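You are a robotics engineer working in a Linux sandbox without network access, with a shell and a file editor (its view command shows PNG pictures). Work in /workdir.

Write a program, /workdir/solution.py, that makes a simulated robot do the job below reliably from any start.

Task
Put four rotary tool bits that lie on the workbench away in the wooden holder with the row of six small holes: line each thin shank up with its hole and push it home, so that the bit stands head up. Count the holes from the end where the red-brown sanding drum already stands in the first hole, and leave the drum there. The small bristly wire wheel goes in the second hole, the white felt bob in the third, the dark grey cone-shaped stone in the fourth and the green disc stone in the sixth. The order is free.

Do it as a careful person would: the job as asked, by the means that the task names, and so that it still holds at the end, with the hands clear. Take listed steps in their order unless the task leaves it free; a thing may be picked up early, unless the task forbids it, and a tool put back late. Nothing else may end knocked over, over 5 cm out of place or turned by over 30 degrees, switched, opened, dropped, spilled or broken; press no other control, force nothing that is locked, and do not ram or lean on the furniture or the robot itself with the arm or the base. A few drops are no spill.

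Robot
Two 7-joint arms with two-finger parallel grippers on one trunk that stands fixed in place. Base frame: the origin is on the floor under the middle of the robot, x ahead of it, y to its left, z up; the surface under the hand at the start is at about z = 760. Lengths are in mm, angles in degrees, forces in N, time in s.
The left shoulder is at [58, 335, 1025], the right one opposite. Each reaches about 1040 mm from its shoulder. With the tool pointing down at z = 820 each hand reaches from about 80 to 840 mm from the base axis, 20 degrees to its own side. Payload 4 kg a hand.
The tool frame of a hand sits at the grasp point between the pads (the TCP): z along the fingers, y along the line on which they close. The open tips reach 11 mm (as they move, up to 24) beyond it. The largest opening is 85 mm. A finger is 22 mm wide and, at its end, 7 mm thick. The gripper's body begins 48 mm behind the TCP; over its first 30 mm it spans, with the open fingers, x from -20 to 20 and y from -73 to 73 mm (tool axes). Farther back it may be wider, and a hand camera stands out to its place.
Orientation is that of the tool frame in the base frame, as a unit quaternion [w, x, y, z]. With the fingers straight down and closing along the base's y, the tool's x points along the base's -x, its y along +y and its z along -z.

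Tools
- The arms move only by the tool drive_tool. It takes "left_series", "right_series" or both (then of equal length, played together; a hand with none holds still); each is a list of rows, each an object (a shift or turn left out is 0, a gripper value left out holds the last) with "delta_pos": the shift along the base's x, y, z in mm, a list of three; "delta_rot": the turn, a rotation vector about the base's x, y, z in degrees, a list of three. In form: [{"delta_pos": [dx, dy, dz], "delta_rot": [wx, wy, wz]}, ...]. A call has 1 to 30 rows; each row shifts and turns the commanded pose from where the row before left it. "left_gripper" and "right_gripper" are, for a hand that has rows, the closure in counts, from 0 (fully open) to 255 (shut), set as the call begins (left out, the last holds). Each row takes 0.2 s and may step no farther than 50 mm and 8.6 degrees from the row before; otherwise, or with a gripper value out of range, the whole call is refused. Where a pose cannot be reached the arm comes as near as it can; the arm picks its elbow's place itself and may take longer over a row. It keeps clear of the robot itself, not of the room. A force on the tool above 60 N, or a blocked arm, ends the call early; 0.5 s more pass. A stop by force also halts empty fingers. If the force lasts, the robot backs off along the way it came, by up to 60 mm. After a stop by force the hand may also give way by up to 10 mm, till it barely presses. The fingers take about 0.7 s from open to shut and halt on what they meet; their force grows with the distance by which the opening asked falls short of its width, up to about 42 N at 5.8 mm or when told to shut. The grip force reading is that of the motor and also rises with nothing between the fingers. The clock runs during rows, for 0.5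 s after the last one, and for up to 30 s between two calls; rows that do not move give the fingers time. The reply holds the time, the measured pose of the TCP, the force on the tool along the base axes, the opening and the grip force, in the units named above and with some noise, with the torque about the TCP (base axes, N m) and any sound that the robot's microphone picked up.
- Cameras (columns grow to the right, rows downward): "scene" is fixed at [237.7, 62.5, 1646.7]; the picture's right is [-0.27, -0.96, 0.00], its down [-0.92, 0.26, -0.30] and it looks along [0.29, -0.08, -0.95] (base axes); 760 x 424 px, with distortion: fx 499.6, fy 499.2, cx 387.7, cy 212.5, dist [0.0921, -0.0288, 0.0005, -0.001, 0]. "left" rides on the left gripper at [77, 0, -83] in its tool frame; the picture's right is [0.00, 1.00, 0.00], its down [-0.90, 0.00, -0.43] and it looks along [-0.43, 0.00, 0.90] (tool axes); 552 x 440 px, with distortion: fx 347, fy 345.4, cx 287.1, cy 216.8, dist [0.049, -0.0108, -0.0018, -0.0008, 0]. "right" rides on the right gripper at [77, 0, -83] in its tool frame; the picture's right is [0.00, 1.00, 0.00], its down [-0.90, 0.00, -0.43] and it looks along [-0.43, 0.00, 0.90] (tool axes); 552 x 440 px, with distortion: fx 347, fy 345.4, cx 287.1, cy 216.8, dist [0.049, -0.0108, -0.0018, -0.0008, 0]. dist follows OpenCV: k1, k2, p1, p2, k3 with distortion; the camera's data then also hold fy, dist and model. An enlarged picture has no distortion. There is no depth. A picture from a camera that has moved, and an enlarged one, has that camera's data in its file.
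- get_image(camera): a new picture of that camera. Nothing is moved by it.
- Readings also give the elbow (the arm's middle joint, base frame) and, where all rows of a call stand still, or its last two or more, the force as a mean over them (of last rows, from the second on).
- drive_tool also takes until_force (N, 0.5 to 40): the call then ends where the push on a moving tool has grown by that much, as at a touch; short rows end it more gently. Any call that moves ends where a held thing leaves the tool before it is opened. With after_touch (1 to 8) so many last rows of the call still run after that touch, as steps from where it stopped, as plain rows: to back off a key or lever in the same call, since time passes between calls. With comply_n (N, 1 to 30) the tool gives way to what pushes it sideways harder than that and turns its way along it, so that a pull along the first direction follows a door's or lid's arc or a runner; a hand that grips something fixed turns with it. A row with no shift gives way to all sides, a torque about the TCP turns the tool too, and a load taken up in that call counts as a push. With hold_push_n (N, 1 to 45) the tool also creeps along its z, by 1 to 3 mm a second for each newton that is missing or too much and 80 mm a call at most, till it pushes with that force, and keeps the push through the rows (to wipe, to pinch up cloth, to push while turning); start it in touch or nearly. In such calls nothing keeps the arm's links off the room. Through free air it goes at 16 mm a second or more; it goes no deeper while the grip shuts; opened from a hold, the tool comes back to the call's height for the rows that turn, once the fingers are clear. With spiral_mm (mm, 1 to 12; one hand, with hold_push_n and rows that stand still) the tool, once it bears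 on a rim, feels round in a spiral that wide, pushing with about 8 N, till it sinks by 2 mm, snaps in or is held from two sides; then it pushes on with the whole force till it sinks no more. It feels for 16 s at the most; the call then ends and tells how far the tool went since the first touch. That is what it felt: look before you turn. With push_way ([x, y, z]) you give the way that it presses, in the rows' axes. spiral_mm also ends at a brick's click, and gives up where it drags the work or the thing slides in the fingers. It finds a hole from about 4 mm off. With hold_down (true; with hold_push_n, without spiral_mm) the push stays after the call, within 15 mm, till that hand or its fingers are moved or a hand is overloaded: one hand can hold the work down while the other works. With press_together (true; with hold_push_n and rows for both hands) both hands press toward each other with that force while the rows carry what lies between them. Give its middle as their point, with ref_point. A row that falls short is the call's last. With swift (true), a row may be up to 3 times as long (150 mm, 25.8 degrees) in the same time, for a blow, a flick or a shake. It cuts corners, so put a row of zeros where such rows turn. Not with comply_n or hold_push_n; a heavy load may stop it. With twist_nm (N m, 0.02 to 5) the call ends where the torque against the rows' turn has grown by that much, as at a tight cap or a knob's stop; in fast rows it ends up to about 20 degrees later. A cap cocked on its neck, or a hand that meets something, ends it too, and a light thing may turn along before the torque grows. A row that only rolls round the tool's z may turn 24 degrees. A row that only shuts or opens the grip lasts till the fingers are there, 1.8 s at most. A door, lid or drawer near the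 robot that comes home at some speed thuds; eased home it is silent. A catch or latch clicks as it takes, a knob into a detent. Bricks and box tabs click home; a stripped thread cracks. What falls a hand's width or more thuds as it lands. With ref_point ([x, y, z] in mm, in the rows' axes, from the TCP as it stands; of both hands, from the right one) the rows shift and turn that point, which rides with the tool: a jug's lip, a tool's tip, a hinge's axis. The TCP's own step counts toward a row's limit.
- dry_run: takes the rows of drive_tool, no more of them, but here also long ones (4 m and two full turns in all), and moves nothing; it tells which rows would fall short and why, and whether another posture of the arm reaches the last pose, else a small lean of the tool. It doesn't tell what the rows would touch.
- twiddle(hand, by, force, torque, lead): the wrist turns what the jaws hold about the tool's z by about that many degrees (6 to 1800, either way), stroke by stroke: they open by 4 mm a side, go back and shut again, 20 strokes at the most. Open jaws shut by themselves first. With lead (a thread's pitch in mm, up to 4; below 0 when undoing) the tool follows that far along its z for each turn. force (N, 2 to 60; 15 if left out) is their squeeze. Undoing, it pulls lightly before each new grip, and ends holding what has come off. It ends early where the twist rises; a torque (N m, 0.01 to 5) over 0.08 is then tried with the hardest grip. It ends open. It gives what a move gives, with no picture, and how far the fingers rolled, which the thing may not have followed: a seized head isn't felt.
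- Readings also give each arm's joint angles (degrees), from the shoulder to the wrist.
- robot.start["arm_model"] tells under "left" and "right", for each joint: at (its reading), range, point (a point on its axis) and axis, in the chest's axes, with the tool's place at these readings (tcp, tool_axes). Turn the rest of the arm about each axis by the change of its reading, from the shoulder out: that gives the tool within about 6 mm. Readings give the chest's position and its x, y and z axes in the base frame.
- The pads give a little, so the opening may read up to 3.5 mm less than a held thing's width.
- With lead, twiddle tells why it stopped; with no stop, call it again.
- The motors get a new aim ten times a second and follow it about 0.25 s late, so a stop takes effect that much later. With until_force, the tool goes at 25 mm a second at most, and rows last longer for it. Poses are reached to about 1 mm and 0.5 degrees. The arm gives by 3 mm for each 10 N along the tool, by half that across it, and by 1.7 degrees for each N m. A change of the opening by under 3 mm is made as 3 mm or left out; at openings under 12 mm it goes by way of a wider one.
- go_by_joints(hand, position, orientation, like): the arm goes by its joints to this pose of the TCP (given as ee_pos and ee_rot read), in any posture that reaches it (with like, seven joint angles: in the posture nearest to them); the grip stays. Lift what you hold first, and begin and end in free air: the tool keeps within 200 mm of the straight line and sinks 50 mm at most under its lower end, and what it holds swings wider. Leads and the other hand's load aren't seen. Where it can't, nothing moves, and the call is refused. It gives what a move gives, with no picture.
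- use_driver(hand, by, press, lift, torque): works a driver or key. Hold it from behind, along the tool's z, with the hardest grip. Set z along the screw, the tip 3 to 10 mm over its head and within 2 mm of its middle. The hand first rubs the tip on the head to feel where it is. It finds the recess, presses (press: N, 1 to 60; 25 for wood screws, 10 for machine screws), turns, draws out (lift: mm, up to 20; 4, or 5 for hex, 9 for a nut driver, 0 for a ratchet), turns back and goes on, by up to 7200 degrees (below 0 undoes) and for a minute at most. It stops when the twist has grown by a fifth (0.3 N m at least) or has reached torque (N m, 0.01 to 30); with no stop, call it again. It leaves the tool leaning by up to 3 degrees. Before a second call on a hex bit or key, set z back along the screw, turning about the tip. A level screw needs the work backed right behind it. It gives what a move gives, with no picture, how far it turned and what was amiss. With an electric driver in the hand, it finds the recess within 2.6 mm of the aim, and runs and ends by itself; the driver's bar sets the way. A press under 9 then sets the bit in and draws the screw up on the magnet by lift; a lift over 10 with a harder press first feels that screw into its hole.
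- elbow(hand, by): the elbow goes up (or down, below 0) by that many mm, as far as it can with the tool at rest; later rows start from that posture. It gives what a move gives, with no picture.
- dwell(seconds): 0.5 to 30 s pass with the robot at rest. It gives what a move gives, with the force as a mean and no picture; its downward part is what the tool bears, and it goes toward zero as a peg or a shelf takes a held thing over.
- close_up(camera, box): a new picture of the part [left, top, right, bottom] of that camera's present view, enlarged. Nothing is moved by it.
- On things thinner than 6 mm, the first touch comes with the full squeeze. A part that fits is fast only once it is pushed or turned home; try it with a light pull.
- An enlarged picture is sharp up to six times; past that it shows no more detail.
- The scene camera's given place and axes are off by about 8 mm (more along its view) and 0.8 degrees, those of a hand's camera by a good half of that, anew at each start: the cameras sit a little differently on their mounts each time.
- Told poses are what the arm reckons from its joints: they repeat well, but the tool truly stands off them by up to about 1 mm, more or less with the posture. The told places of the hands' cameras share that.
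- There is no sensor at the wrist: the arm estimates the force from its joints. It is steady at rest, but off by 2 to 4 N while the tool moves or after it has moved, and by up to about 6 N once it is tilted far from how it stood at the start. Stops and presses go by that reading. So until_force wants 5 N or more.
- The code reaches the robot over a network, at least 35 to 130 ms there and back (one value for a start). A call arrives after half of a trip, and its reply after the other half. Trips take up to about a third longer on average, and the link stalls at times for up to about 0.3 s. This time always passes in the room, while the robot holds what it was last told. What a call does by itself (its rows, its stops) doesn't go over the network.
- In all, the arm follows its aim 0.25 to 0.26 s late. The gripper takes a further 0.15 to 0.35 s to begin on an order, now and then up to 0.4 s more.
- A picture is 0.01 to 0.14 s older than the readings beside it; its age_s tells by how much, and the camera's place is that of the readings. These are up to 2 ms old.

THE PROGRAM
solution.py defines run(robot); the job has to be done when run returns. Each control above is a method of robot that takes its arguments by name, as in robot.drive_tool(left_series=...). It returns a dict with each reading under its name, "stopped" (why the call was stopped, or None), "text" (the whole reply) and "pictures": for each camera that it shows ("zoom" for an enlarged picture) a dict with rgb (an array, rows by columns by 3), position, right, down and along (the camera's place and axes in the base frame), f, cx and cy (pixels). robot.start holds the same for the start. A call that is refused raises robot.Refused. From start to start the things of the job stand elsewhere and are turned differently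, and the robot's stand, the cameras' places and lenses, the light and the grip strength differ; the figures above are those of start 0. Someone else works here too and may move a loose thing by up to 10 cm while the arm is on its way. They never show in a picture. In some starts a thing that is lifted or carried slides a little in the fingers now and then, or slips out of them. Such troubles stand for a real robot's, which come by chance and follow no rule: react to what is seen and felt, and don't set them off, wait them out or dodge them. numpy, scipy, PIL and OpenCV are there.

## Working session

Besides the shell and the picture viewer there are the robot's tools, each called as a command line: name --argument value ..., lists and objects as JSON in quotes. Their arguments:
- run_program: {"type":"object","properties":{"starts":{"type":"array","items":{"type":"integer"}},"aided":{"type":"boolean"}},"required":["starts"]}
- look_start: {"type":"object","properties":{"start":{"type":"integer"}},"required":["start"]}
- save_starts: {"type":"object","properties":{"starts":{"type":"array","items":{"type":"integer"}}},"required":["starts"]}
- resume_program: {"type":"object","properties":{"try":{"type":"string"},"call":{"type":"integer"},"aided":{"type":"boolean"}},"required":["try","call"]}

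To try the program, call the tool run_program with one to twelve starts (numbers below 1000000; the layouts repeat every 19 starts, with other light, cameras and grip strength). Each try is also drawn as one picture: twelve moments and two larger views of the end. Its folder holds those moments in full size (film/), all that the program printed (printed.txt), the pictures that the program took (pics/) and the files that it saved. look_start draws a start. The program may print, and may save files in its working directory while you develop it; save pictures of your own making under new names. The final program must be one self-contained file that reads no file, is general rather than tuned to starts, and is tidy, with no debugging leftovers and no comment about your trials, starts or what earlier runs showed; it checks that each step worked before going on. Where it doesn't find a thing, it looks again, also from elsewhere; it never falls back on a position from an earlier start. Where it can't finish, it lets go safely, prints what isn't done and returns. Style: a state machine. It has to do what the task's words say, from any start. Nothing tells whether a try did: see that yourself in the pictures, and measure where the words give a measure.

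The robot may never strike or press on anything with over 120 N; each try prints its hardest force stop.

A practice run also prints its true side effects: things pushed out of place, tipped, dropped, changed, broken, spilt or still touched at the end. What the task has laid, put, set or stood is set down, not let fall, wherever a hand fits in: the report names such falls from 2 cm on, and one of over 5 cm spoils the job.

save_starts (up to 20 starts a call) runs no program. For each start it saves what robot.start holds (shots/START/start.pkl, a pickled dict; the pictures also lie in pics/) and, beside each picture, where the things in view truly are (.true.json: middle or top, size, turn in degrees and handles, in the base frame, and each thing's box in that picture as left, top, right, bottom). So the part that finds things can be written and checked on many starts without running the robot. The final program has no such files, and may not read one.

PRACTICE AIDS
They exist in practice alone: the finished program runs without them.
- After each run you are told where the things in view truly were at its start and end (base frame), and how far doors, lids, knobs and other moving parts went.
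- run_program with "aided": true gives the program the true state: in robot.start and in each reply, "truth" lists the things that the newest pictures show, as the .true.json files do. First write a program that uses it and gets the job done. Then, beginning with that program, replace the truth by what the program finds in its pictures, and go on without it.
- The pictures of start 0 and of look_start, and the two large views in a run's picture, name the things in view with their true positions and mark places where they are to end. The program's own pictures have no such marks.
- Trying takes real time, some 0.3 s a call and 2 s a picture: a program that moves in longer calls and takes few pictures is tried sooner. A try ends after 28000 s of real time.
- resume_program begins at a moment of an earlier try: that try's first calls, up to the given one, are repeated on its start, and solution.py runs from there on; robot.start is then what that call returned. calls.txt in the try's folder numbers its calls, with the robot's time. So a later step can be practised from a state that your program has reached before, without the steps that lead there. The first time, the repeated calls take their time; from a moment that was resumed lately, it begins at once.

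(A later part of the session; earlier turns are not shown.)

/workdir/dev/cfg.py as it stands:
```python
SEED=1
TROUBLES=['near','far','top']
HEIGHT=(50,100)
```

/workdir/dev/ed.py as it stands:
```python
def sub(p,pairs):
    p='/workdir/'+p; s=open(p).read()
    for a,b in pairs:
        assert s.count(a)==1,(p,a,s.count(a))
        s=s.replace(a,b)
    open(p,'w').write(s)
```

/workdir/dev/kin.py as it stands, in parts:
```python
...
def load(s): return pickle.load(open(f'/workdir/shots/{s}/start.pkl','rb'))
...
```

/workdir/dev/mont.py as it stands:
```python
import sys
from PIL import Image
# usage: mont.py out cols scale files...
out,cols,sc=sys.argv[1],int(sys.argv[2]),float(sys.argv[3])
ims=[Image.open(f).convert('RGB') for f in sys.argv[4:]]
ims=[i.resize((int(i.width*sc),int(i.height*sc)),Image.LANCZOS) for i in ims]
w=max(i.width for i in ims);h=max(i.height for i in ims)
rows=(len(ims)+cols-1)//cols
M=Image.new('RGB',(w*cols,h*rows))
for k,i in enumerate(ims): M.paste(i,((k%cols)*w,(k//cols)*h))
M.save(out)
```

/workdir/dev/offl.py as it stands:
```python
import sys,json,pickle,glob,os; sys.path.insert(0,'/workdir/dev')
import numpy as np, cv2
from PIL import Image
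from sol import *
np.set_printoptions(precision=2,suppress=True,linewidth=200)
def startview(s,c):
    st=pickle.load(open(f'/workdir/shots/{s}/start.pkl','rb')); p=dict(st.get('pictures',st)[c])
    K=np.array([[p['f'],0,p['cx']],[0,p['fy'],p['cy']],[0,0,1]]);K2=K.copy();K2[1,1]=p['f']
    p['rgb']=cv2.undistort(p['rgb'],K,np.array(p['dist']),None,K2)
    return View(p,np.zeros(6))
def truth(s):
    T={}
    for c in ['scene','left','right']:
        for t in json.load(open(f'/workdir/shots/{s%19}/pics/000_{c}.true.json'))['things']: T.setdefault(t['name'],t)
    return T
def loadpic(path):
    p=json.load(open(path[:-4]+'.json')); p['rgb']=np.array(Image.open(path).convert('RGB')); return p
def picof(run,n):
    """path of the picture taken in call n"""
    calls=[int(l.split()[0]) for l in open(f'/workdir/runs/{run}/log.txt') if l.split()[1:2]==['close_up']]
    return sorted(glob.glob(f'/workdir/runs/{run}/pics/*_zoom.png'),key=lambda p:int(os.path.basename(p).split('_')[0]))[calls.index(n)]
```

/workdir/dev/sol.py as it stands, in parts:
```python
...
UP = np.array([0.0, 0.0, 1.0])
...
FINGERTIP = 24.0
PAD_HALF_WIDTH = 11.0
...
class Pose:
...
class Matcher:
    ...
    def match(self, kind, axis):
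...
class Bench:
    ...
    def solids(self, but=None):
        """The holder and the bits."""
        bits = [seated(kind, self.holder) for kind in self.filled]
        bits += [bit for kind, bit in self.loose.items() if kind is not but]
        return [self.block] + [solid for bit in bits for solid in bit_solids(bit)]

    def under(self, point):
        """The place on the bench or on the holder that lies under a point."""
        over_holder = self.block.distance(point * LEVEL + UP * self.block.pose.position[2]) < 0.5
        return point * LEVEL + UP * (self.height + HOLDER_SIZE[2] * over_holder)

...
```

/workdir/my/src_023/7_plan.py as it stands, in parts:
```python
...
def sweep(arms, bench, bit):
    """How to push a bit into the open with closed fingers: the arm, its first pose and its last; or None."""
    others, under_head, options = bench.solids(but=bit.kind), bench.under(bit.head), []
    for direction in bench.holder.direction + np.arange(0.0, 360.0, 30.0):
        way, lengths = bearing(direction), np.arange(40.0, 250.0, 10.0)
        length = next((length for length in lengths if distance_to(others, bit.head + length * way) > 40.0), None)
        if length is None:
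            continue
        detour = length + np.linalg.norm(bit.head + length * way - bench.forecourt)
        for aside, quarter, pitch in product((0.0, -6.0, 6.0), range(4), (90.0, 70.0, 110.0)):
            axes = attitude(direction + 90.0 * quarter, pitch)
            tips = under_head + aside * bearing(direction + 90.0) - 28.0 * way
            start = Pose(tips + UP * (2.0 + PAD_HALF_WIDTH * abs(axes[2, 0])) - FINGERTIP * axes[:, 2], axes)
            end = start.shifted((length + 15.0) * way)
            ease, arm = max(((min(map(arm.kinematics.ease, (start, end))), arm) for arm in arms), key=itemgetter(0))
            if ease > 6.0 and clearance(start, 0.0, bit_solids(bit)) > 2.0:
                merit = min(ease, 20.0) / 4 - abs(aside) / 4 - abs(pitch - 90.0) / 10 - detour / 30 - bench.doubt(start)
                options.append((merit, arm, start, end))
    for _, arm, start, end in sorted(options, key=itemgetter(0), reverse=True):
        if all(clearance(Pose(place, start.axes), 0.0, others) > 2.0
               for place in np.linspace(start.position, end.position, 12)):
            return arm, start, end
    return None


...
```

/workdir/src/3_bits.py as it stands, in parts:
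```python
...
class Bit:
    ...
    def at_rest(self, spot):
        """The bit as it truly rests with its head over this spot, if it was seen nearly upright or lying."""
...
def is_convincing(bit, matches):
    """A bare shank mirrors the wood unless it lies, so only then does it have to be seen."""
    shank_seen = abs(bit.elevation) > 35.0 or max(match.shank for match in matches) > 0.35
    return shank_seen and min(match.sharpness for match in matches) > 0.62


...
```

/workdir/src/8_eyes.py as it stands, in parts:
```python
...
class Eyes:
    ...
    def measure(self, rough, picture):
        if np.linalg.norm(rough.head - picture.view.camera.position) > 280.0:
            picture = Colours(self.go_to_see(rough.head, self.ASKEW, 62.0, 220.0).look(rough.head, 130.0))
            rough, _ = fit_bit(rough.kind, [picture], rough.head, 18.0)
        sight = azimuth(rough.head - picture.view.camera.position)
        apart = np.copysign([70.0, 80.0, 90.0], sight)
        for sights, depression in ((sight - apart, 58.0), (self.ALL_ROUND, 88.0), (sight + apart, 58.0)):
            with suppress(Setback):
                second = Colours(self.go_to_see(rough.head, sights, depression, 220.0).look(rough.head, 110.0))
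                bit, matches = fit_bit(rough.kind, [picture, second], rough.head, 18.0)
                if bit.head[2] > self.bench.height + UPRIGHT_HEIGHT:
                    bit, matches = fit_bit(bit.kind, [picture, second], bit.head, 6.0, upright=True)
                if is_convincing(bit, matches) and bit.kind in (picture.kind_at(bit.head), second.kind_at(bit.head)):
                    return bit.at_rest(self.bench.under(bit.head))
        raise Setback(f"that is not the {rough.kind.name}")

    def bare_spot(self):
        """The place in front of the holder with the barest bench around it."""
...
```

View /workdir/runs/028_start82/film.png

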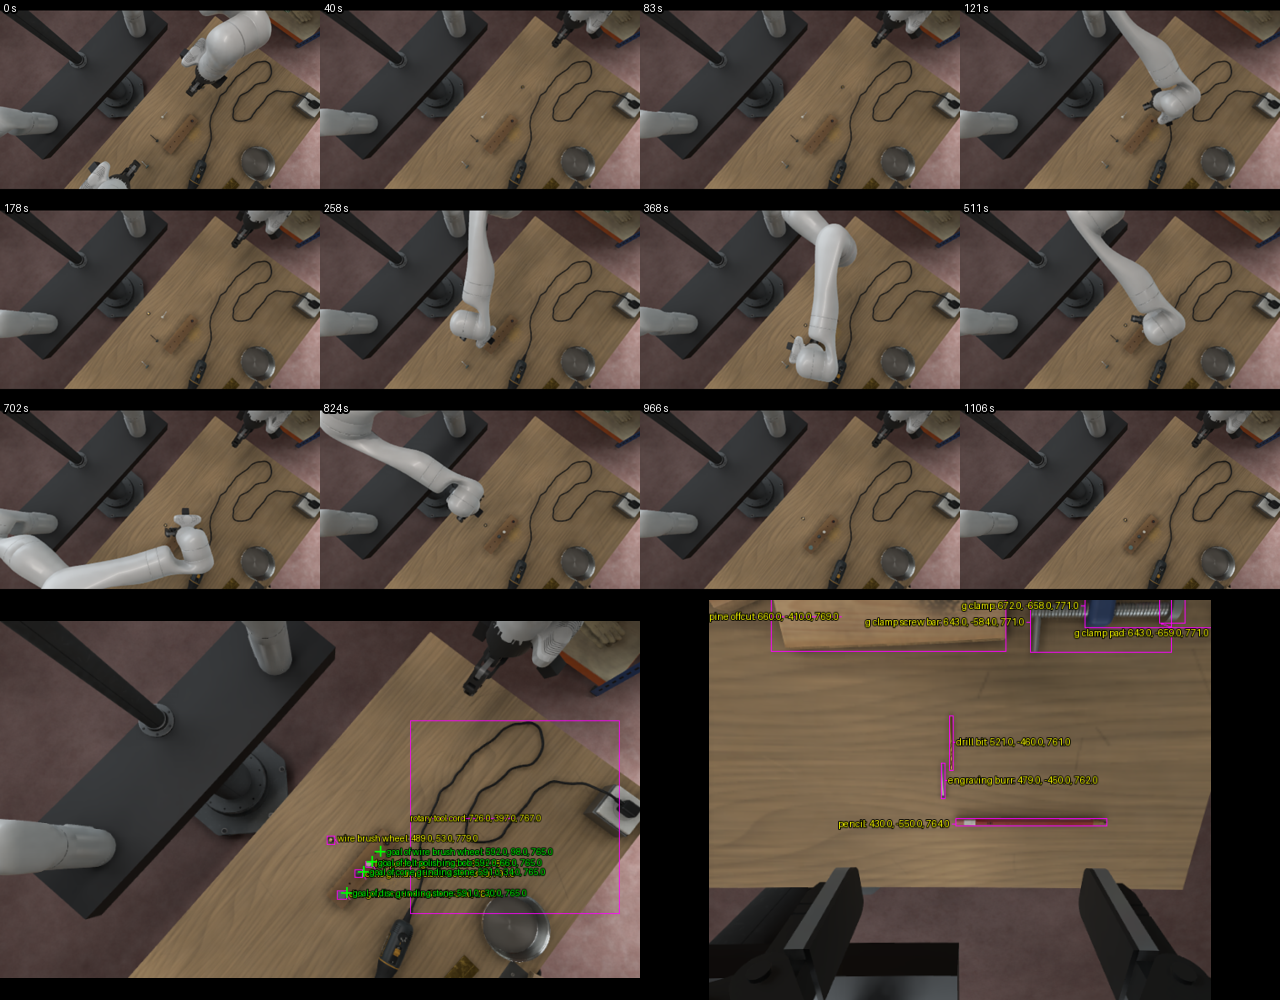

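```bash
cd /workdir; grep -nE "^(==|##|!!|  fit|  offset)" runs/028_start79/log.txt | cut -c1-150 | awk 'NR>14' | head -75; cat dev/show.py
```

```text
93:== recover wire wheel 
99:== find wire wheel 
105:  fit wire wheel 1 [585.04  61.53 801.38] az -49 el 9 ['0.71 0.81']
109:  fit wire wheel 2 [589.96  63.75 791.81] az -51 el 14 ['0.72 0.83', '0.78 0.70']
110:== take wire wheel grip [590.31  63.32 808.68] [-51. 105.] 89.73071222231233
115:  offset [-0.52  0.65  0.  ] 0.84 0.66
122:== carry wire wheel 
130:== line_up wire wheel 
136:== push_home wire wheel tip [-0.3  -0.07 10.77]
139:== let_go wire wheel tip [  0.34   1.07 -15.93]
146:== verify wire wheel 
151:  fit wire wheel 1 [589.97 147.64 801.16] az 9 el 84 ['0.91 0.02']
154:  fit wire wheel 2 [589.28 146.89 803.32] az -104 el 86 ['0.88 0.00', '0.90 0.16']
155:  fit wire wheel 2 [589.48 146.77 803.09] az -104 el 86 ['0.88 0.01', '0.90 0.16']
156:## the wire wheel stands in hole 2
157:== find felt bob 
161:  fit felt bob 1 [466.24 108.62 780.29] az -94 el 12 ['0.86 0.65']
165:  fit felt bob 2 [469.8  104.68 768.8 ] az -91 el 1 ['0.88 0.73', '0.87 0.59']
166:== take felt bob grip [469.66  99.35 787.05] [-91. 115.] 89.73071222231233
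172:  offset [-0.51  0.02 -0.  ] 0.88 0.65
181:!! trouble near
185:!! drop at [624.14  33.74 813.35] [ 0.17 -0.92  0.35]
187:## carry: practice drop
188:== recover felt bob 
196:== find felt bob 
202:  fit felt bob 1 [608.63  24.55 800.53] az -85 el -11 ['0.42 0.42']
211:  fit felt bob 1 [ 522.43 -114.25  777.4 ] az -173 el -33 ['0.05 0.77']
240:  fit felt bob 1 [561.06 722.36 779.12] az 121 el -7 ['0.35 0.98']
249:  fit felt bob 1 [ 522.97 -132.43  778.03] az 171 el -27 ['0.10 0.70']
254:  fit felt bob 1 [ 631.83 -489.52  779.69] az 68 el -18 ['0.37 0.98']
262:  fit felt bob 1 [ 632.87 -584.44  780.11] az -85 el -13 ['0.29 0.98']
294:  fit felt bob 1 [623.97  37.26 779.66] az -92 el 4 ['0.87 0.84']
305:  fit felt bob 1 [ 537.44 -108.93  779.3 ] az 167 el 3 ['0.09 0.73']
325:  fit felt bob 1 [619.13  31.61 776.3 ] az -85 el -10 ['0.55 0.66']
330:  fit felt bob 2 [624.26  33.85 765.73] az -87 el -4 ['0.57 0.76', '0.71 0.71']
334:  fit felt bob 2 [624.39  34.64 763.84] az -90 el -1 ['0.56 0.78', '0.86 0.94']
338:  fit felt bob 2 [624.01  34.74 764.7 ] az -91 el 1 ['0.55 0.78', '0.86 0.76']
345:  fit felt bob 1 [ 537.23 -124.88  780.1 ] az -175 el 8 ['0.06 0.78']
348:  fit felt bob 1 [623.52  25.43 778.65] az -87 el -47 ['0.82 0.73']
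350:  fit felt bob 1 [ 436.85 -424.49  778.74] az 104 el -17 ['0.57 0.35']
356:  fit felt bob 1 [619.99  36.34 774.26] az -93 el 10 ['0.61 0.83']
360:  fit felt bob 2 [622.12  34.67 768.  ] az -90 el 3 ['0.61 0.87', '0.59 0.89']
364:  fit felt bob 2 [624.22  33.79 763.8 ] az -89 el -0 ['0.61 0.89', '0.81 0.54']
367:  fit felt bob 2 [623.18  33.65 765.69] az -90 el 2 ['0.60 0.89', '0.88 0.71']
372:  fit felt bob 1 [ 451.57 -413.96  789.97] az 170 el -19 ['0.25 0.60']
376:  fit felt bob 2 [ 466.57 -399.78  758.81] az 180 el -2 ['0.29 0.87', '0.25 0.69']
379:  fit felt bob 2 [ 464.1  -399.85  761.19] az 178 el -5 ['0.28 0.85', '0.19 0.66']
383:  fit felt bob 2 [ 464.56 -401.66  763.94] az -179 el 2 ['0.29 0.88', '0.25 0.93']
411:  fit felt bob 1 [ 614.45 -491.18  779.73] az -176 el -3 ['0.02 0.99']
413:  fit felt bob 1 [ 641.01 -491.71  779.31] az -169 el -31 ['0.54 0.99']
415:  fit felt bob 1 [ 669.66 -492.28  780.29] az -6 el 12 ['0.10 0.95']
417:  fit felt bob 1 [ 468.69 -400.96  781.53] az 179 el 18 ['0.21 0.73']
421:  fit felt bob 1 [ 436.29 -432.7   779.15] az -131 el -50 ['0.60 0.45']
423:  fit felt bob 1 [ 641.13 -577.42  777.44] az 74 el -46 ['0.26 0.95']
425:  fit felt bob 1 [ 643.09 -607.74  779.56] az -92 el 7 ['0.44 0.99']
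434:  fit felt bob 1 [ 640.09 -493.42  778.47] az 2 el -15 ['0.53 0.98']
440:  fit felt bob 2 [ 640.44 -492.48  774.11] az -177 el 1 ['0.54 0.94', '0.52 0.98']
444:  fit felt bob 2 [ 642.25 -492.06  772.54] az -1 el -13 ['0.50 0.96', '0.63 0.89']
447:  fit felt bob 2 [ 642.75 -491.97  772.63] az 0 el -3 ['0.52 0.90', '0.62 0.91']
450:  fit felt bob 1 [ 426.43 -436.73  774.84] az 28 el -71 ['0.48 0.76']
454:  fit felt bob 2 [ 427.21 -430.13  771.  ] az 104 el 22 ['0.34 0.40', '0.60 0.35']
458:  fit felt bob 2 [ 429.31 -430.88  763.29] az 83 el -49 ['0.46 0.34', '0.48 0.35']
462:  fit felt bob 2 [ 430.82 -431.37  763.84] az 93 el 6 ['0.37 0.37', '0.43 0.29']
543:  fit felt bob 1 [ 518.95 -114.62  778.15] az -173 el -43 ['-0.01 0.78']
559:  fit felt bob 1 [ 626.87 -482.08  779.58] az -116 el -28 ['0.59 0.86']
571:  fit felt bob 1 [ 633.63 -487.67  784.88] az -140 el -55 ['0.51 0.97']
577:  fit felt bob 2 [ 640.56 -491.51  774.1 ] az -177 el 4 ['0.50 0.99', '0.57 0.98']
581:  fit felt bob 2 [ 641.57 -491.64  773.74] az -2 el 14 ['0.55 0.79', '0.59 0.96']
585:  fit felt bob 2 [ 643.3  -492.62  771.87] az -9 el -10 ['0.48 0.97', '0.56 0.90']
586:## find: the felt bob was not found
587:== recover felt bob 
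593:== find felt bob 
599:  fit felt bob 1 [ 522.48 -113.86  777.3 ] az -174 el -34 ['0.05 0.78']
628:  fit felt bob 1 [563.12 718.77 779.67] az 120 el -7 ['0.35 0.98']
636:  fit felt bob 1 [ 523.38 -132.34  778.3 ] az 172 el -28 ['0.11 0.69']
from offl import *
import subprocess
# show.py cols scale run:n ...
fs=[];run=None
for a in sys.argv[3:]:
    if ':' in a: run,a=a.split(':')
    fs.append(picof(run,int(a)))
subprocess.run(['python','/workdir/dev/mont.py','/workdir/my/m.png',sys.argv[1],sys.argv[2]]+fs)
```

```bash
cd /workdir; sed -n '196,203p;322,339p' runs/028_start79/log.txt | cut -c1-130; cat dev/offl.py; ls runs/028_start79 | head; ls runs/028_start79/pics | wc -l
```

```text
== find felt bob 
192 t247.6 drive l 7 {} [524.7 -24.4 885.2] [30. 52.] gap 84.8 F [ 1.5  0.7 -0.3] J [ 85  54  53  86  -3  47 -77]  
193 t249.6 elbow l 0 {'hand': 'left', 'by': 300.0} [524.6 -24.1 885.2] [30. 51.] gap 84.8 F [ 1.3  1.1 -0.8] J [  70   46   24   8
194 t250.7 drive l 3 {} [524.4 -23.4 855.7] [30. 52.] gap 84.8 F [1.7 0.4 0.5] J [  71   49   25   86   28   47 -103]  
195 close_up {'camera': 'left', 'box': [0, 0, 552, 440]}
196 close_up {'camera': 'left', 'box': [148, 8, 423, 227]}
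  fit felt bob 1 [608.63  24.55 800.53] az -85 el -11 ['0.42 0.42']
197 close_up {'camera': 'left', 'box': [115, 190, 386, 406]}
317 t312.1 elbow l 0 {'hand': 'left', 'by': 300.0} [525.4 -19.5 884.7] [30. 52.] gap 84.8 F [ 1.5  0.9 -0.4] J [-116  -45 -162   8
318 t313.1 drive l 2 {} [524.4 -20.2 868.3] [30. 52.] gap 84.8 F [2.  1.5 0.2] J [-114  -47 -159   85   32   48 -103]  
319 close_up {'camera': 'left', 'box': [153, 15, 420, 229]}
  fit felt bob 1 [619.13  31.61 776.3 ] az -85 el -10 ['0.55 0.66']
320 t314.4 drive l 1 {} [525.  -20.3 885. ] [30. 52.] gap 84.8 F [ 0.4 -0.3 -1.3] J [-113  -46 -156   85   28   49  -99]  
322 t318.1 drive l 15 {} [596.4  75.3 886. ] [119.  86.] gap 84.8 F [ 0.8 -1.7  0.4] J [-139  -53 -141   60  -28   79 -126]  
323 t319.8 elbow l 0 {'hand': 'left', 'by': 300.0} [596.1  74.9 884.9] [118.  86.] gap 84.8 F [ 0.3 -1.1 -0.4] J [-151  -49 -169  
324 close_up {'camera': 'left', 'box': [178, 195, 397, 369]}
  fit felt bob 2 [624.26  33.85 765.73] az -87 el -4 ['0.57 0.76', '0.71 0.71']
326 t323.2 drive l 9 {} [603.8   5.8 897.7] [60. 66.] gap 84.8 F [ 0.7 -0.1 -0.4] J [-129  -58 -148   50   -3   78  -92]  
327 t324.8 elbow l 0 {'hand': 'left', 'by': 300.0} [603.9   5.9 897.7] [60. 66.] gap 84.8 F [ 1.1 -0.5 -0.1] J [-136  -55 -169   5
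328 close_up {'camera': 'left', 'box': [180, 131, 397, 305]}
  fit felt bob 2 [624.39  34.64 763.84] az -90 el -1 ['0.56 0.78', '0.86 0.94']
330 t329.7 drive l 17 {} [641.2 -11.9 884.4] [-61.  86.] gap 84.8 F [ 0.7 -1.1  0.6] J [-142  -58 -149   46  -29   78   46]  
331 t331.4 elbow l 0 {'hand': 'left', 'by': 300.0} [641.4 -12.2 885.2] [-61.  86.] gap 84.8 F [ 0.8 -0.8  0. ] J [-151  -56 -174  
332 close_up {'camera': 'left', 'box': [177, 194, 396, 368]}
  fit felt bob 2 [624.01  34.74 764.7 ] az -91 el 1 ['0.55 0.78', '0.86 0.76']
334 t336.0 drive l 15 {} [ 509.3  479.7 1009. ] [ 0. 85.] gap 84.8 F [ 1.1 -1.8  0.2] J [-167  -30 -123   86  -29   74   46]  
import sys,json,pickle,glob,os; sys.path.insert(0,'/workdir/dev')
import numpy as np, cv2
from PIL import Image
from sol import *
np.set_printoptions(precision=2,suppress=True,linewidth=200)
def startview(s,c):
    st=pickle.load(open(f'/workdir/shots/{s}/start.pkl','rb')); p=dict(st.get('pictures',st)[c])
    K=np.array([[p['f'],0,p['cx']],[0,p['fy'],p['cy']],[0,0,1]]);K2=K.copy();K2[1,1]=p['f']
    p['rgb']=cv2.undistort(p['rgb'],K,np.array(p['dist']),None,K2)
    return View(p,np.zeros(6))
def truth(s):
    T={}
    for c in ['scene','left','right']:
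        for t in json.load(open(f'/workdir/shots/{s%19}/pics/000_{c}.true.json'))['things']: T.setdefault(t['name'],t)
    return T
def loadpic(path):
    p=json.load(open(path[:-4]+'.json')); p['rgb']=np.array(Image.open(path).convert('RGB')); return p
def picof(run,n):
    """path of the picture taken in call n"""
    calls=[int(l.split()[0]) for l in open(f'/workdir/runs/{run}/log.txt') if l.split()[1:2]==['close_up']]
    return sorted(glob.glob(f'/workdir/runs/{run}/pics/*_zoom.png'),key=lambda p:int(os.path.basename(p).split('_')[0]))[calls.index(n)]
calls.txt
film
film.png
log.txt
pics
printed.txt
shank.pkl
solution.py
3544
```

```bash
cd /workdir/dev; python3 show.py 4 0.7 028_start79:195 196 319 324 328 332; 
```

```text
(no output)
```

View /workdir/my/m.png

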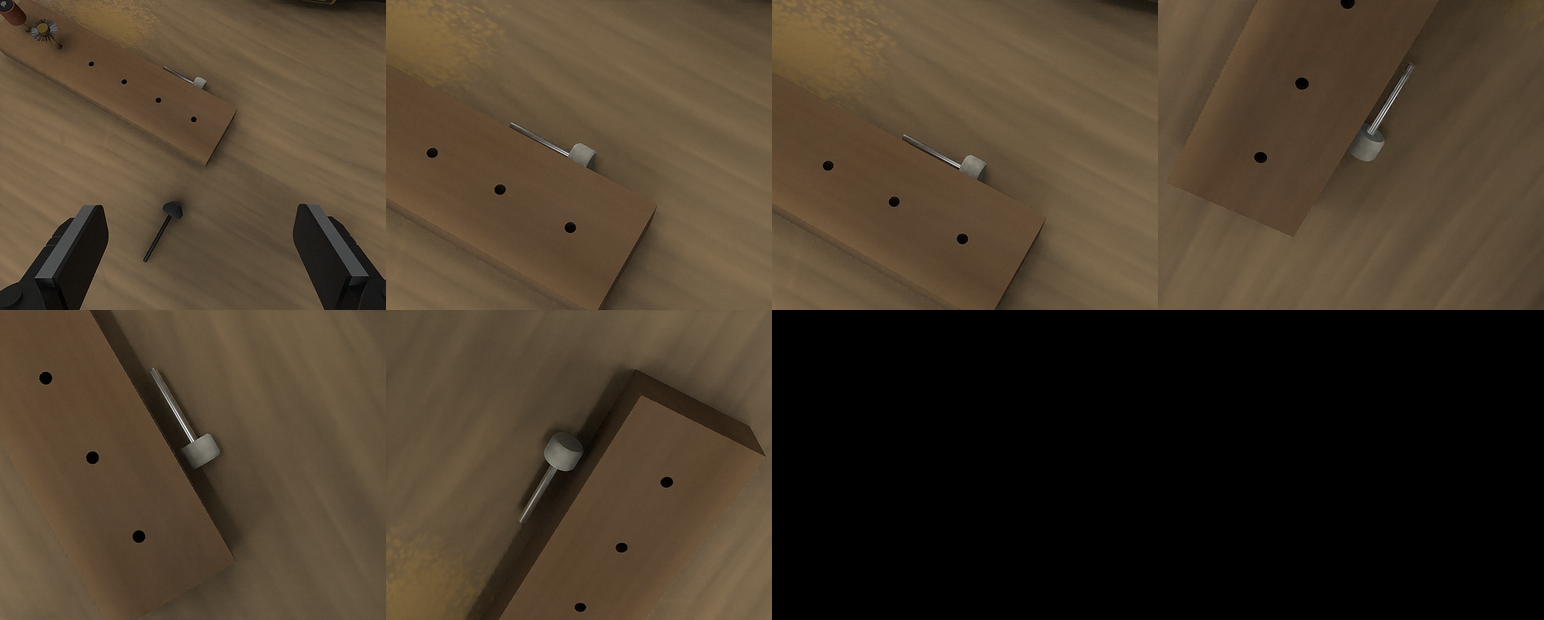

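```bash
cd /workdir; cat > dev/t22.py <<'E'
import glob,re,numpy as np
acc=[];rej=[]
for d in sorted(glob.glob('/workdir/runs/0[12]*')):
    if d.split('/')[-1]<'017': continue
    try: L=[l for l in open(d+'/log.txt') if re.match(r'(==|##|  fit)',l)]
    except: continue
    for i,l in enumerate(L[:-1]):
        if re.match(r'  fit \w+ \w+ 2',l):
            s=[float(x) for x in re.findall(r"'(-?[\d.]+) ",l)]
            n=L[i+1]
            ok=n.startswith(('== take','== nudge')) or 'stands in' in n
            if ok: acc.append((min(s),max(s),d.split('/')[-1],l.strip()[4:60]))
            elif not (re.match(r'  fit \w+ \w+ 2',n) and min(s)>0.62): rej.append((min(s),max(s),d.split('/')[-1],l.strip()[4:60]))
print(len(acc),len(rej))
print('accepted, lowest max'); [print(a) for a in sorted(acc,key=lambda a:a[1])[:14]]
print('accepted, lowest min'); [print(a) for a in sorted(acc)[:8]]
print('rejected, highest max'); seen=set()
for a in sorted(rej,key=lambda a:-a[1]):
    v=[float(x) for x in re.search(r'\[(.*?)\]',a[3]).group(1).split()]
    k=(a[2],round(v[0]/25),round(v[1]/25))
    if k not in seen and len(seen)<22: seen.add(k); print(a)
E
python3 dev/t22.py; grep -nE "^(== take disc|## take)" -B3 runs/028_start79/log.txt | cut -c1-190 | sed -n 5,36p
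```

```text
547 141
accepted, lowest max
(0.57, 0.62, '021_start22', "wire wheel 2 [918.16 -58.03 766.89] az 6 el 52 ['0.57 0.")
(0.62, 0.63, '021_start22', "wire wheel 2 [919.35 -57.34 765.08] az -15 el 57 ['0.63 ")
(0.64, 0.64, '021_start22', "wire wheel 2 [919.66 -57.22 764.58] az -16 el 53 ['0.64 ")
(0.64, 0.64, '021_start22', "wire wheel 2 [919.97 -57.09 764.08] az -16 el 53 ['0.64 ")
(0.62, 0.64, '021_start22', "wire wheel 2 [919.55 -57.25 765.49] az -16 el 55 ['0.64 ")
(0.62, 0.64, '021_start22', "wire wheel 2 [919.75 -56.94 764.44] az -15 el 57 ['0.64 ")
(0.63, 0.66, '021_start22', "wire wheel 2 [919.87 -56.72 763.75] az -16 el 53 ['0.66 ")
(0.59, 0.68, '021_start22', "wire wheel 2 [918.87 -57.51 765.59] az 12 el 56 ['0.68 0")
(0.6, 0.68, '021_start22', "wire wheel 2 [918.78 -57.57 765.67] az 12 el 56 ['0.68 0")
(0.61, 0.68, '021_start22', "wire wheel 2 [918.84 -57.46 764.81] az 13 el 55 ['0.68 0")
(0.66, 0.68, '028_start81', "wire wheel 2 [512.41   3.48 771.92] az -93 el 22 ['0.66 ")
(0.65, 0.7, '028_start81', "wire wheel 2 [508.4    6.06 764.42] az -97 el 15 ['0.65 ")
(0.7, 0.74, '021_start20', "wire wheel 2 [398.88   8.9  772.12] az 13 el 14 ['0.74 0")
(0.74, 0.76, '021_start19', "wire wheel 2 [527.61  -5.72 769.3 ] az 140 el 12 ['0.76 ")
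accepted, lowest min
(0.57, 0.62, '021_start22', "wire wheel 2 [918.16 -58.03 766.89] az 6 el 52 ['0.57 0.")
(0.59, 0.68, '021_start22', "wire wheel 2 [918.87 -57.51 765.59] az 12 el 56 ['0.68 0")
(0.6, 0.68, '021_start22', "wire wheel 2 [918.78 -57.57 765.67] az 12 el 56 ['0.68 0")
(0.61, 0.68, '021_start22', "wire wheel 2 [918.84 -57.46 764.81] az 13 el 55 ['0.68 0")
(0.62, 0.63, '021_start22', "wire wheel 2 [919.35 -57.34 765.08] az -15 el 57 ['0.63 ")
(0.62, 0.64, '021_start22', "wire wheel 2 [919.55 -57.25 765.49] az -16 el 55 ['0.64 ")
(0.62, 0.64, '021_start22', "wire wheel 2 [919.75 -56.94 764.44] az -15 el 57 ['0.64 ")
(0.63, 0.66, '021_start22', "wire wheel 2 [919.87 -56.72 763.75] az -16 el 53 ['0.66 ")
rejected, highest max
(0.86, 0.89, '017_start1', "felt bob 2 [592.53 -20.97 808.65] az -2 el -50 ['0.86 0.")
(0.72, 0.89, '025_start64', "cone stone 2 [592.5   37.92 810.01] az -43 el -50 ['0.89")
(0.61, 0.89, '028_start79', "felt bob 2 [623.29  34.11 766.86] az -90 el 4 ['0.61 0.9")
(0.84, 0.87, '017_start4', "wire wheel 2 [590.32  45.87 803.15] az -32 el 81 ['0.87 ")
(0.6, 0.78, '028_start81', "wire wheel 2 [512.66   2.79 769.93] az -90 el 15 ['0.60 ")
(0.61, 0.77, '028_start81', "wire wheel 2 [511.31   2.29 773.78] az -89 el 13 ['0.61 ")
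(0.61, 0.74, '017_start1', "felt bob 2 [591.82  16.42 799.67] az -72 el -8 ['0.74 0.")
(0.66, 0.72, '017_start1', "wire wheel 2 [592.14  79.19 802.38] az 175 el 34 ['0.66 ")
(0.53, 0.65, '028_start79', "felt bob 2 [ 642.57 -492.49  773.53] az 2 el -8 ['0.53 0")
(0.34, 0.6, '028_start79', "felt bob 2 [ 427.21 -430.13  771.  ] az 104 el 22 ['0.34")
(0.25, 0.29, '028_start79', "felt bob 2 [ 466.57 -399.78  758.81] az 180 el -2 ['0.29")
(0.19, 0.19, '028_start81', "wire wheel 2 [ 462.89 -398.77  759.04] az 177 el -5 ['0.")
(0.17, 0.18, '028_start81', "wire wheel 2 [ 462.19 -399.93  760.32] az 178 el -6 ['0.")
--
1921-1903 t1585.6 drive l 2 {} [675.8  67.2 865. ] [-63.  33.] gap 85.1 F [2.  1.7 2.4] J [-30  72 -64  94  32   9  43]  
1922-1904 close_up {'camera': 'left', 'box': [176, 128, 395, 302]}
1923-  fit disc stone 2 [726.62 -12.42 769.27] az 98 el 13 ['0.87 0.86', '0.92 0.32']
1924:== take disc stone grip [726.1   -8.73 787.05] [ 98. 115.] None
--
1933-1912 t1609.4 drive l 1 {'left_gripper': 160} [726.3  -8.5 866.8] [ 98. 115.] gap 31.6 F [0.8 0.6 1. ] J [ 33  68  54  41 -74  82 -95]  
1934-1913 t1610.5 drive l 3 {} [727.   -9.  831.9] [ 98. 115.] gap 31.6 F [1.  0.1 1.4] J [ 33  70  53  43 -74  79 -93]  
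1935-1914 t1611.7 drive l 10 {'until_force': 6.0} [727.3  -8.4 831.9] [ 98. 115.] gap 31.1 F [-0.6 -0.7  1.8] J [ 33  70  52  44 -74  79 -93] stopped in row 3 (left hand): the force on the t
1936:## take: the fingers met something on their way down
--
1953-1930 t1632.2 drive l 2 {} [673.1  65.  863.3] [-59.  32.] gap 85.1 F [2.5 1.6 1.9] J [-28  68 -60  98  16   2  54]  
1954-1931 close_up {'camera': 'left', 'box': [177, 129, 395, 303]}
1955-  fit disc stone 2 [726.94 -12.27 769.18] az 96 el 10 ['0.88 0.86', '0.92 0.33']
1956:== take disc stone grip [726.73 -10.22 786.97] [-84.  70.] None
--
1962-1937 t1645.5 drive l 1 {'left_gripper': 160} [726.5  -9.7 866.3] [-84.  70.] gap 31.6 F [ 1.4 -0.6  0.9] J [ 13  68 -29  30  10  74  60]  
1963-1938 t1646.7 drive l 3 {} [727.3  -9.  832.1] [-84.  70.] gap 31.6 F [ 1.7 -0.2  0.3] J [ 13  70 -29  33  10  70  60]  
1964-1939 t1647.9 drive l 11 {'until_force': 6.0} [727.3  -9.2 831.8] [-84.  70.] gap 31.1 F [1.1 0.2 0.8] J [ 13  70 -29  34  10  70  60] stopped in row 3 (left hand): the force on the tool
1965:## take: the fingers met something on their way down
--
1981-1954 t1667.4 drive l 2 {} [655.  -34.4 870. ] [20. 22.] gap 85.1 F [2.2 1.5 0.6] J [  65   62   18   80   75   52 -135]  
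1982-1955 close_up {'camera': 'left', 'box': [175, 195, 397, 372]}
1983-  fit disc stone 2 [726.25 -11.82 769.97] az 98 el 13 ['0.91 0.47', '0.87 0.90']
1984:== take disc stone grip [725.74  -8.13 787.05] [ 98. 115.] None
--
1993-1963 t1690.1 drive l 1 {'left_gripper': 160} [726.4  -8.4 867.4] [ 98. 115.] gap 31.6 F [1.4 0.4 0.4] J [ 31  67  49  40 -70  81 -96]  
1994-1964 t1691.3 drive l 3 {} [726.6  -8.2 832.4] [ 98. 115.] gap 31.6 F [ 0.6 -0.3  0.9] J [ 31  69  48  43 -70  78 -94]  
1995-1965 t1692.5 drive l 11 {'until_force': 6.0} [726.8  -9.3 831.8] [ 98. 115.] gap 31.6 F [-0.1 -0.4  1.2] J [ 31  69  48  43 -70  78 -94] stopped in row 3 (left hand): the force on the t
1996:## take: the fingers met something on their way down
--
2013-1981 t1712.9 drive l 2 {} [674.3  65.6 865.1] [-60.  32.] gap 84.8 F [1.3 1.6 1. ] J [-29  69 -60  97  19   4  52]  
```

```bash
cd /workdir; cp -r src my/src_028; cd dev; cat > /tmp/e.py <<'E'
from ed import sub
sub('src/7_plan.py',[
('''    """How to push a bit into the open with closed fingers: the arm, its first pose and its last; or None."""
    others, under_head, options = bench.solids(but=bit.kind), bench.under(bit.head), []
''','''    """How to push a bit into the open with closed fingers: the arm, its first pose and its last; or None.
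    A bit that stands on its head is pushed high on its shank, so that it tips over."""
    others, options = bench.solids(but=bit.kind), []
    target = bench.under(bit.head) + UP * (0.7 * bit.kind.reach if bit.elevation < -60.0 else 2.0)
'''),
('tips = under_head + aside','tips = target + aside'),
('start = Pose(tips + UP * (2.0 + PAD_HALF_WIDTH * abs(axes[2, 0])) - FINGERTIP','start = Pose(tips + UP * PAD_HALF_WIDTH * abs(axes[2, 0]) - FINGERTIP'),
])
sub('src/3_bits.py',[
('''    return shank_seen and min(match.sharpness for match in matches) > 0.62
''','''    sharpnesses = [match.sharpness for match in matches]
    return shank_seen and min(sharpnesses) > 0.62 and max(sharpnesses) > 0.7
''')])
sub('src/8_eyes.py',[
('''                    return bit.at_rest(self.bench.under(bit.head))
''','''                    return bit.at_rest(self.bench.under(bit.head))
                if matches[1].sharpness > matches[0].sharpness:
                    picture = second
''')])
E
PYTHONPATH=. python3 /tmp/e.py; cd ..; bash dev/build.sh; diff my/src_028 src -r
```

```text
diff -r my/src_028/3_bits.py src/3_bits.py
214c214,215
<     return shank_seen and min(match.sharpness for match in matches) > 0.62
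---
>     sharpnesses = [match.sharpness for match in matches]
>     return shank_seen and min(sharpnesses) > 0.62 and max(sharpnesses) > 0.7
diff -r my/src_028/7_plan.py src/7_plan.py
127,128c127,130
<     """How to push a bit into the open with closed fingers: the arm, its first pose and its last; or None."""
<     others, under_head, options = bench.solids(but=bit.kind), bench.under(bit.head), []
---
>     """How to push a bit into the open with closed fingers: the arm, its first pose and its last; or None.
>     A bit that stands on its head is pushed high on its shank, so that it tips over."""
>     others, options = bench.solids(but=bit.kind), []
>     target = bench.under(bit.head) + UP * (0.7 * bit.kind.reach if bit.elevation < -60.0 else 2.0)
137,138c139,140
<             tips = under_head + aside * bearing(direction + 90.0) - 28.0 * way
<             start = Pose(tips + UP * (2.0 + PAD_HALF_WIDTH * abs(axes[2, 0])) - FINGERTIP * axes[:, 2], axes)
---
>             tips = target + aside * bearing(direction + 90.0) - 28.0 * way
>             start = Pose(tips + UP * PAD_HALF_WIDTH * abs(axes[2, 0]) - FINGERTIP * axes[:, 2], axes)
diff -r my/src_028/8_eyes.py src/8_eyes.py
134a135,136
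>                 if matches[1].sharpness > matches[0].sharpness:
>                     picture = second
```

run_program --starts '[82,79]'

```text
start 82: the program ran to its end; ended at 724 s after 482 calls; force stops 0; side effects: none; picture: runs/029_start82/film.png
truly, at the start (base frame, mm): wire brush wheel middle [526.0, 294.0, 779.0], turned 3.0 degrees; bit holder second hole top [590.0, 98.0, 765.0], turned -90.0 degrees; felt polishing bob middle [470.0, 70.0, 766.0], turned 0.0 degrees; bit holder third hole top [590.0, 66.0, 765.0], turned -90.0 degrees; cone grinding stone middle [505.0, -50.0, 765.0], turned -90.0 degrees; bit holder fourth hole top [590.0, 34.0, 765.0], turned -90.0 degrees; disc grinding stone middle [548.0, -170.0, 766.0], turned -90.0 degrees; bit holder sixth hole top [590.0, -30.0, 765.0], turned -90.0 degrees; sanding drum middle [590.0, 130.0, 786.0], turned -90.0 degrees; wood scrap middle [655.0, -270.0, 769.0], turned -70.0 degrees; bit holder middle [590.0, 50.0, 771.0], turned -90.0 degrees; depth guide thumb screw middle [789.0, -152.0, 819.0], turned to 0.0 degrees (shut 0.0, open 180.0); shaft lock button middle [782.0, -124.0, 806.0], slid to -0.0 (shut 0.0, open 3.0); rotary tool power switch middle [762.0, -44.0, 815.0], slid to 0.0 (shut 0.0, open 13.0); rotary tool speed dial middle [754.0, -11.0, 816.0], turned to 120.0 degrees (shut 0.0, open 180.0); depth guide middle [789.0, -150.0, 789.0], turned -166.0 degrees
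truly, at the end (base frame, mm): wire brush wheel middle [588.0, 99.0, 785.0], turned 56.0 degrees; bit holder second hole top [589.0, 98.0, 765.0], turned -90.0 degrees; felt polishing bob middle [588.0, 65.0, 785.0], turned -139.0 degrees; bit holder third hole top [589.0, 66.0, 765.0], turned -90.0 degrees; cone grinding stone middle [588.0, 33.0, 790.0], turned 162.0 degrees; bit holder fourth hole top [589.0, 34.0, 765.0], turned -90.0 degrees; disc grinding stone middle [588.0, -31.0, 784.0], turned -153.0 degrees; bit holder sixth hole top [589.0, -30.0, 765.0], turned -90.0 degrees; drill bit middle [521.0, -460.0, 761.0], turned -90.0 degrees; engraving burr middle [479.0, -450.0, 762.0], turned -90.0 degrees; pencil middle [430.0, -550.0, 764.0], turned -90.0 degrees; pine offcut middle [660.0, -410.0, 769.0], turned -87.0 degrees; g clamp screw bar middle [643.0, -584.0, 771.0], turned to 0.0 degrees (shut 0.0, open -200.0); g clamp pad middle [643.0, -659.0, 771.0], slid to 0.0 (shut -39.0, open 39.0); rotary tool cord middle [726.0, 397.0, 767.0]; g clamp middle [672.0, -658.0, 771.0], turned -90.0 degrees
truly, parts that move: depth guide thumb screw turns from 0 (shut) to 180 (open) degrees: 0 at the start, 0 to 0 on the way, 0 at the end; shaft lock button slides from 0 (shut) to 3 (open) mm: -0 at the start, -0 to -0 on the way, -0 at the end; rotary tool power switch slides from 0 (shut) to 13 (open) mm: 0 at the start, 0 to 0 on the way, 0 at the end; rotary tool speed dial turns from 0 (shut) to 180 (open) degrees: 120 at the start, 120 to 120 on the way, 120 at the end; g clamp screw bar turns from 0 (shut) to -200 (open) degrees: 0 at the start, 0 to 0 on the way, 0 at the end; depth guide bell slides from 0 (shut) to 12 (open) mm: -0 at the start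, -0 to -0 on the way, -0 at the end; g clamp pad slides from -39 (shut) to 39 (open) mm: 0 at the start, 0 to 0 on the way, 0 at the end
carry: practice drop
the wire wheel stands in hole 2
carry: practice drop
the felt bob stands in hole 3
carry: practice drop
the cone stone stands in hole 4
carry: practice drop
the disc stone stands in hole 6

start 79: the program ran to its end; ended at 852 s after 683 calls; force stops 0; side effects: none; picture: runs/029_start79/film.png
truly, at the start (base frame, mm): wire brush wheel middle [353.0, 324.0, 779.0], turned -56.0 degrees; bit holder second hole top [590.0, 148.0, 765.0], turned -90.0 degrees; felt polishing bob middle [470.0, 120.0, 766.0], turned 0.0 degrees; bit holder third hole top [590.0, 116.0, 765.0], turned -90.0 degrees; cone grinding stone middle [505.0, 0.0, 765.0], turned -90.0 degrees; bit holder fourth hole top [590.0, 84.0, 765.0], turned -90.0 degrees; disc grinding stone middle [548.0, -120.0, 766.0], turned -90.0 degrees; bit holder sixth hole top [590.0, 20.0, 765.0], turned -90.0 degrees; sanding drum middle [590.0, 180.0, 786.0], turned -90.0 degrees; wood scrap middle [655.0, -220.0, 769.0], turned -70.0 degrees; rotary tool cord middle [726.0, 447.0, 767.0]; depth guide thumb screw middle [789.0, -102.0, 819.0], turned to 0.0 degrees (shut 0.0, open 180.0); shaft lock button middle [782.0, -74.0, 806.0], slid to -0.0 (shut 0.0, open 3.0); depth guide bell middle [793.0, -119.0, 793.0], slid to -0.0 (shut 0.0, open 12.0); depth guide middle [789.0, -100.0, 789.0], turned -166.0 degrees; pine offcut middle [660.0, -360.0, 769.0], turned -87.0 degrees
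truly, at the end (base frame, mm): wire brush wheel middle [589.0, 147.0, 784.0], turned -164.0 degrees; bit holder second hole top [590.0, 147.0, 765.0], turned -90.0 degrees; felt polishing bob middle [590.0, 116.0, 785.0], turned -39.0 degrees; bit holder third hole top [590.0, 115.0, 765.0], turned -90.0 degrees; cone grinding stone middle [590.0, 83.0, 790.0], turned 43.0 degrees; bit holder fourth hole top [590.0, 83.0, 765.0], turned -90.0 degrees; disc grinding stone middle [589.0, 18.0, 784.0], turned -161.0 degrees; bit holder sixth hole top [590.0, 19.0, 765.0], turned -90.0 degrees; drill bit middle [521.0, -410.0, 761.0], turned -90.0 degrees; pencil middle [430.0, -500.0, 764.0], turned -90.0 degrees; engraving burr middle [479.0, -400.0, 762.0], turned -90.0 degrees; g clamp screw bar middle [643.0, -534.0, 771.0], turned to 0.0 degrees (shut 0.0, open -200.0); g clamp pad middle [643.0, -609.0, 771.0], slid to 0.0 (shut -39.0, open 39.0); pine offcut middle [660.0, -360.0, 769.0], turned -87.0 degrees; g clamp middle [672.0, -608.0, 771.0], turned -90.0 degrees; rotary tool cord middle [726.0, 447.0, 767.0]
truly, parts that move: depth guide thumb screw turns from 0 (shut) to 180 (open) degrees: 0 at the start, 0 to 0 on the way, 0 at the end; shaft lock button slides from 0 (shut) to 3 (open) mm: -0 at the start, -0 to -0 on the way, -0 at the end; depth guide bell slides from 0 (shut) to 12 (open) mm: -0 at the start, -0 to -0 on the way, -0 at the end; rotary tool speed dial turns from 0 (shut) to 180 (open) degrees: 120 at the start, 120 to 120 on the way, 120 at the end; g clamp screw bar turns from 0 (shut) to -200 (open) degrees: 0 at the start, 0 to 0 on the way, 0 at the end; g clamp pad slides from -39 (shut) to 39 (open) mm: 0 at the start, 0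 to 0 on the way, 0 at the end; rotary tool power switch slides from 0 (shut) to 13 (open) mm: 0 at the start, 0 to 0 on the way, 0 at the end
carry: practice drop
the wire wheel stands in hole 2
carry: practice drop
the felt bob stands in hole 3
carry: practice drop
the cone stone stands in hole 4
carry: practice drop
the disc stone stands in hole 6
```

```bash
cd /workdir; python3 dev/summ.py 029; grep -nE "^(==|##|!!|  fit)" runs/029_start82/log.txt | cut -c1-130 | sed -n 11,24p;  grep -nE "^(==|##|!!|  fit)" runs/029_start79/log.txt | cut -c1-130 | sed -n 30,52p; sed -n 1,3p runs/028_start82/calls.txt | cut -c1-200; sed -n 96,104p runs/028_start82/log.txt | cut -c1-150
```

```text
029_start79 pics 233 swings 0 finds 10 inspects 1
     !! trouble top
     !! drop at [579.47  76.55 838.15] [ 0.15 -0.14  0.98]
     carry: practice drop
     !! trouble near
     !! drop at [623.25  34.27 812.85] [ 0.16 -0.92  0.35]
     carry: practice drop
     == nudge felt bob 
     !! trouble far
     !! drop at [464.75 -12.9  832.48] [ 0.02 -0.59  0.81]
     carry: practice drop
     !! trouble far
     !! drop at [591.01  34.19 858.11] [ 0.73 -0.32  0.6 ]
     carry: practice drop
     == set_down disc stone 
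     rim x3 disc stone tip [-0.12 -0.96 11.17]
029_start82 pics 95 swings 0 finds 9 inspects 1
     !! trouble near
     !! drop at [558.67 124.17 858.92] [-0.7  -0.52  0.48]
     carry: practice drop
     !! trouble top
     !! drop at [583.89 -30.1  833.55] [0.68 0.29 0.67]
     carry: practice drop
     !! trouble top
     !! drop at [594.54  97.99 844.65] [0.04 0.8  0.6 ]
     carry: practice drop
     == set_down cone stone 
     !! trouble top
     !! drop at [592.07  97.07 818.5 ] [-0.01  0.27  0.96]
     carry: practice drop
     offset [ 0.91 -1.82 -0.  ] 0.93 0.49
85:!! trouble near
92:!! drop at [558.67 124.17 858.92] [-0.7  -0.52  0.48]
94:## carry: practice drop
95:== recover wire wheel 
101:== find wire wheel 
107:  fit wire wheel 1 [491.67 121.4  781.68] az 10 el 8 ['0.62 0.74']
112:  fit wire wheel 2 [492.51 124.65 768.68] az 9 el 14 ['0.63 0.81', '0.72 0.71']
113:== take wire wheel grip [493.06 124.73 787.93] [  9. 105.] 90.02693228759692
126:== carry wire wheel 
134:== line_up wire wheel 
140:== push_home wire wheel tip [ 0.31 -0.07 11.54]
143:== let_go wire wheel tip [  0.72  -0.25 -17.02]
150:== verify wire wheel 
156:  fit wire wheel 1 [589.15  98.24 803.33] az -154 el 27 ['0.90 0.03']
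165:  fit felt bob 2 [470.36 104.42 767.05] az -91 el -1 ['0.87 0.74', '0.89 0.59']
166:== take felt bob grip [470.31  99.09 787.08] [-91. 115.] 89.73267760700234
181:!! trouble near
185:!! drop at [623.25  34.27 812.85] [ 0.16 -0.92  0.35]
187:## carry: practice drop
188:== recover felt bob 
196:== find felt bob 
202:  fit felt bob 1 [607.89  26.71 801.51] az 24 el 29 ['0.39 0.08']
235:  fit felt bob 1 [563.21 718.45 779.93] az 126 el -3 ['0.35 0.97']
245:  fit felt bob 1 [ 630.45 -490.12  778.78] az -88 el -72 ['0.57 0.95']
253:  fit felt bob 1 [ 631.86 -584.88  780.74] az -82 el -15 ['0.32 0.97']
270:  fit felt bob 1 [ 637.79 -493.4   781.67] az 3 el -14 ['0.53 0.96']
274:  fit felt bob 2 [ 639.96 -491.58  773.98] az -177 el 1 ['0.55 0.95', '0.52 0.99']
279:  fit felt bob 2 [ 643.13 -491.28  769.79] az -1 el -11 ['0.49 0.97', '0.62 0.92']
282:  fit felt bob 2 [ 643.34 -492.16  773.86] az -3 el 5 ['0.58 0.94', '0.60 0.96']
297:  fit felt bob 1 [623.28  36.37 779.93] az -81 el 15 ['0.84 0.91']
307:  fit felt bob 1 [ 536.97 -109.36  779.54] az 167 el 3 ['0.09 0.73']
319:  fit felt bob 1 [927.97 296.63 780.02] az 122 el -47 ['0.28 0.98']
327:  fit felt bob 1 [619.07  32.19 777.13] az -153 el 64 ['0.47 0.20']
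331:  fit felt bob 2 [623.33  34.89 766.8 ] az -128 el 72 ['0.46 0.00', '0.68 0.54']
334:  fit felt bob 2 [623.56  33.51 765.79] az -80 el -3 ['0.68 0.31', '0.83 0.93']
335:== nudge felt bob 
343:== recover felt bob 
1 1.3 s drive_tool
2 2.1 s drive_tool
3 2.1 s dry_run
== recover wire wheel 
101 t130.4 drive l 1 {} [545.8 116.1 884.7] [-143.  151.] gap 40.3 F [-5.6 -0.8 -1.7] J [ 60  47   9 104  70  60  34]  
102 t131.8 drive l 1 {'left_gripper': 0} [546.2 116.1 885. ] [-144.  151.] gap 85.1 F [-4.9 -0.3 -2.1] J [ 61  48   9 104  70  60  34]  
104 t137.3 drive l 24 {} [539.4  67.6 940.3] [-20.  81.] gap 85.1 F [-1.  -0.4 -0.4] J [33 31  6 85 -3 56 -7]  
105 close_up {'camera': 'left', 'box': [0, 0, 552, 440]}
  holder Holder(first_hole=array([590.55, 131.11, 783.  ]), direction=-89.84458469418122) [0.68]
== find wire wheel 
107 t140.0 drive l 9 {} [460.8  68.9 885.1] [30. 52.] gap 85.1 F [-3.2  0.   0.7] J [ 94  45  58 110   0  33 -78]  
108 t142.5 elbow l 0 {'hand': 'left', 'by': 300.0} [461.1  68.4 885.2] [30. 52.] gap 85.1 F [-3.1 -0.3  0.6] J [  67   34   15  108   45   44 -119]  
```

save_starts --starts '[82]'

```text
shots/82: start.pkl, pics/000_scene.true.json, pics/000_right.true.json, pics/000_left.true.json
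```

```bash
cd /workdir; printf "SEED=1\nTROUBLES=[]\nHEIGHT=(50,100)\n" > dev/cfg.py; cat > solution.py <<'E'
import sys,pickle; sys.path.insert(0,'/workdir/dev')
import wrap, sol
def run(robot):
    saved=pickle.load(open('/workdir/shots/82/start.pkl','rb'))
    start={**saved,**robot.start}
    start['pictures']={s:robot.get_image(camera=s)['pictures'][s] for s in('left','right')}
    robot.start=start
    sol.run(robot)
E
sed -n 100,104p runs/028_start82/calls.txt
```

```text
100 129.6 s drive_tool
101 130.4 s drive_tool
102 131.8 s drive_tool
103 131.9 s dry_run
104 137.3 s drive_tool
```

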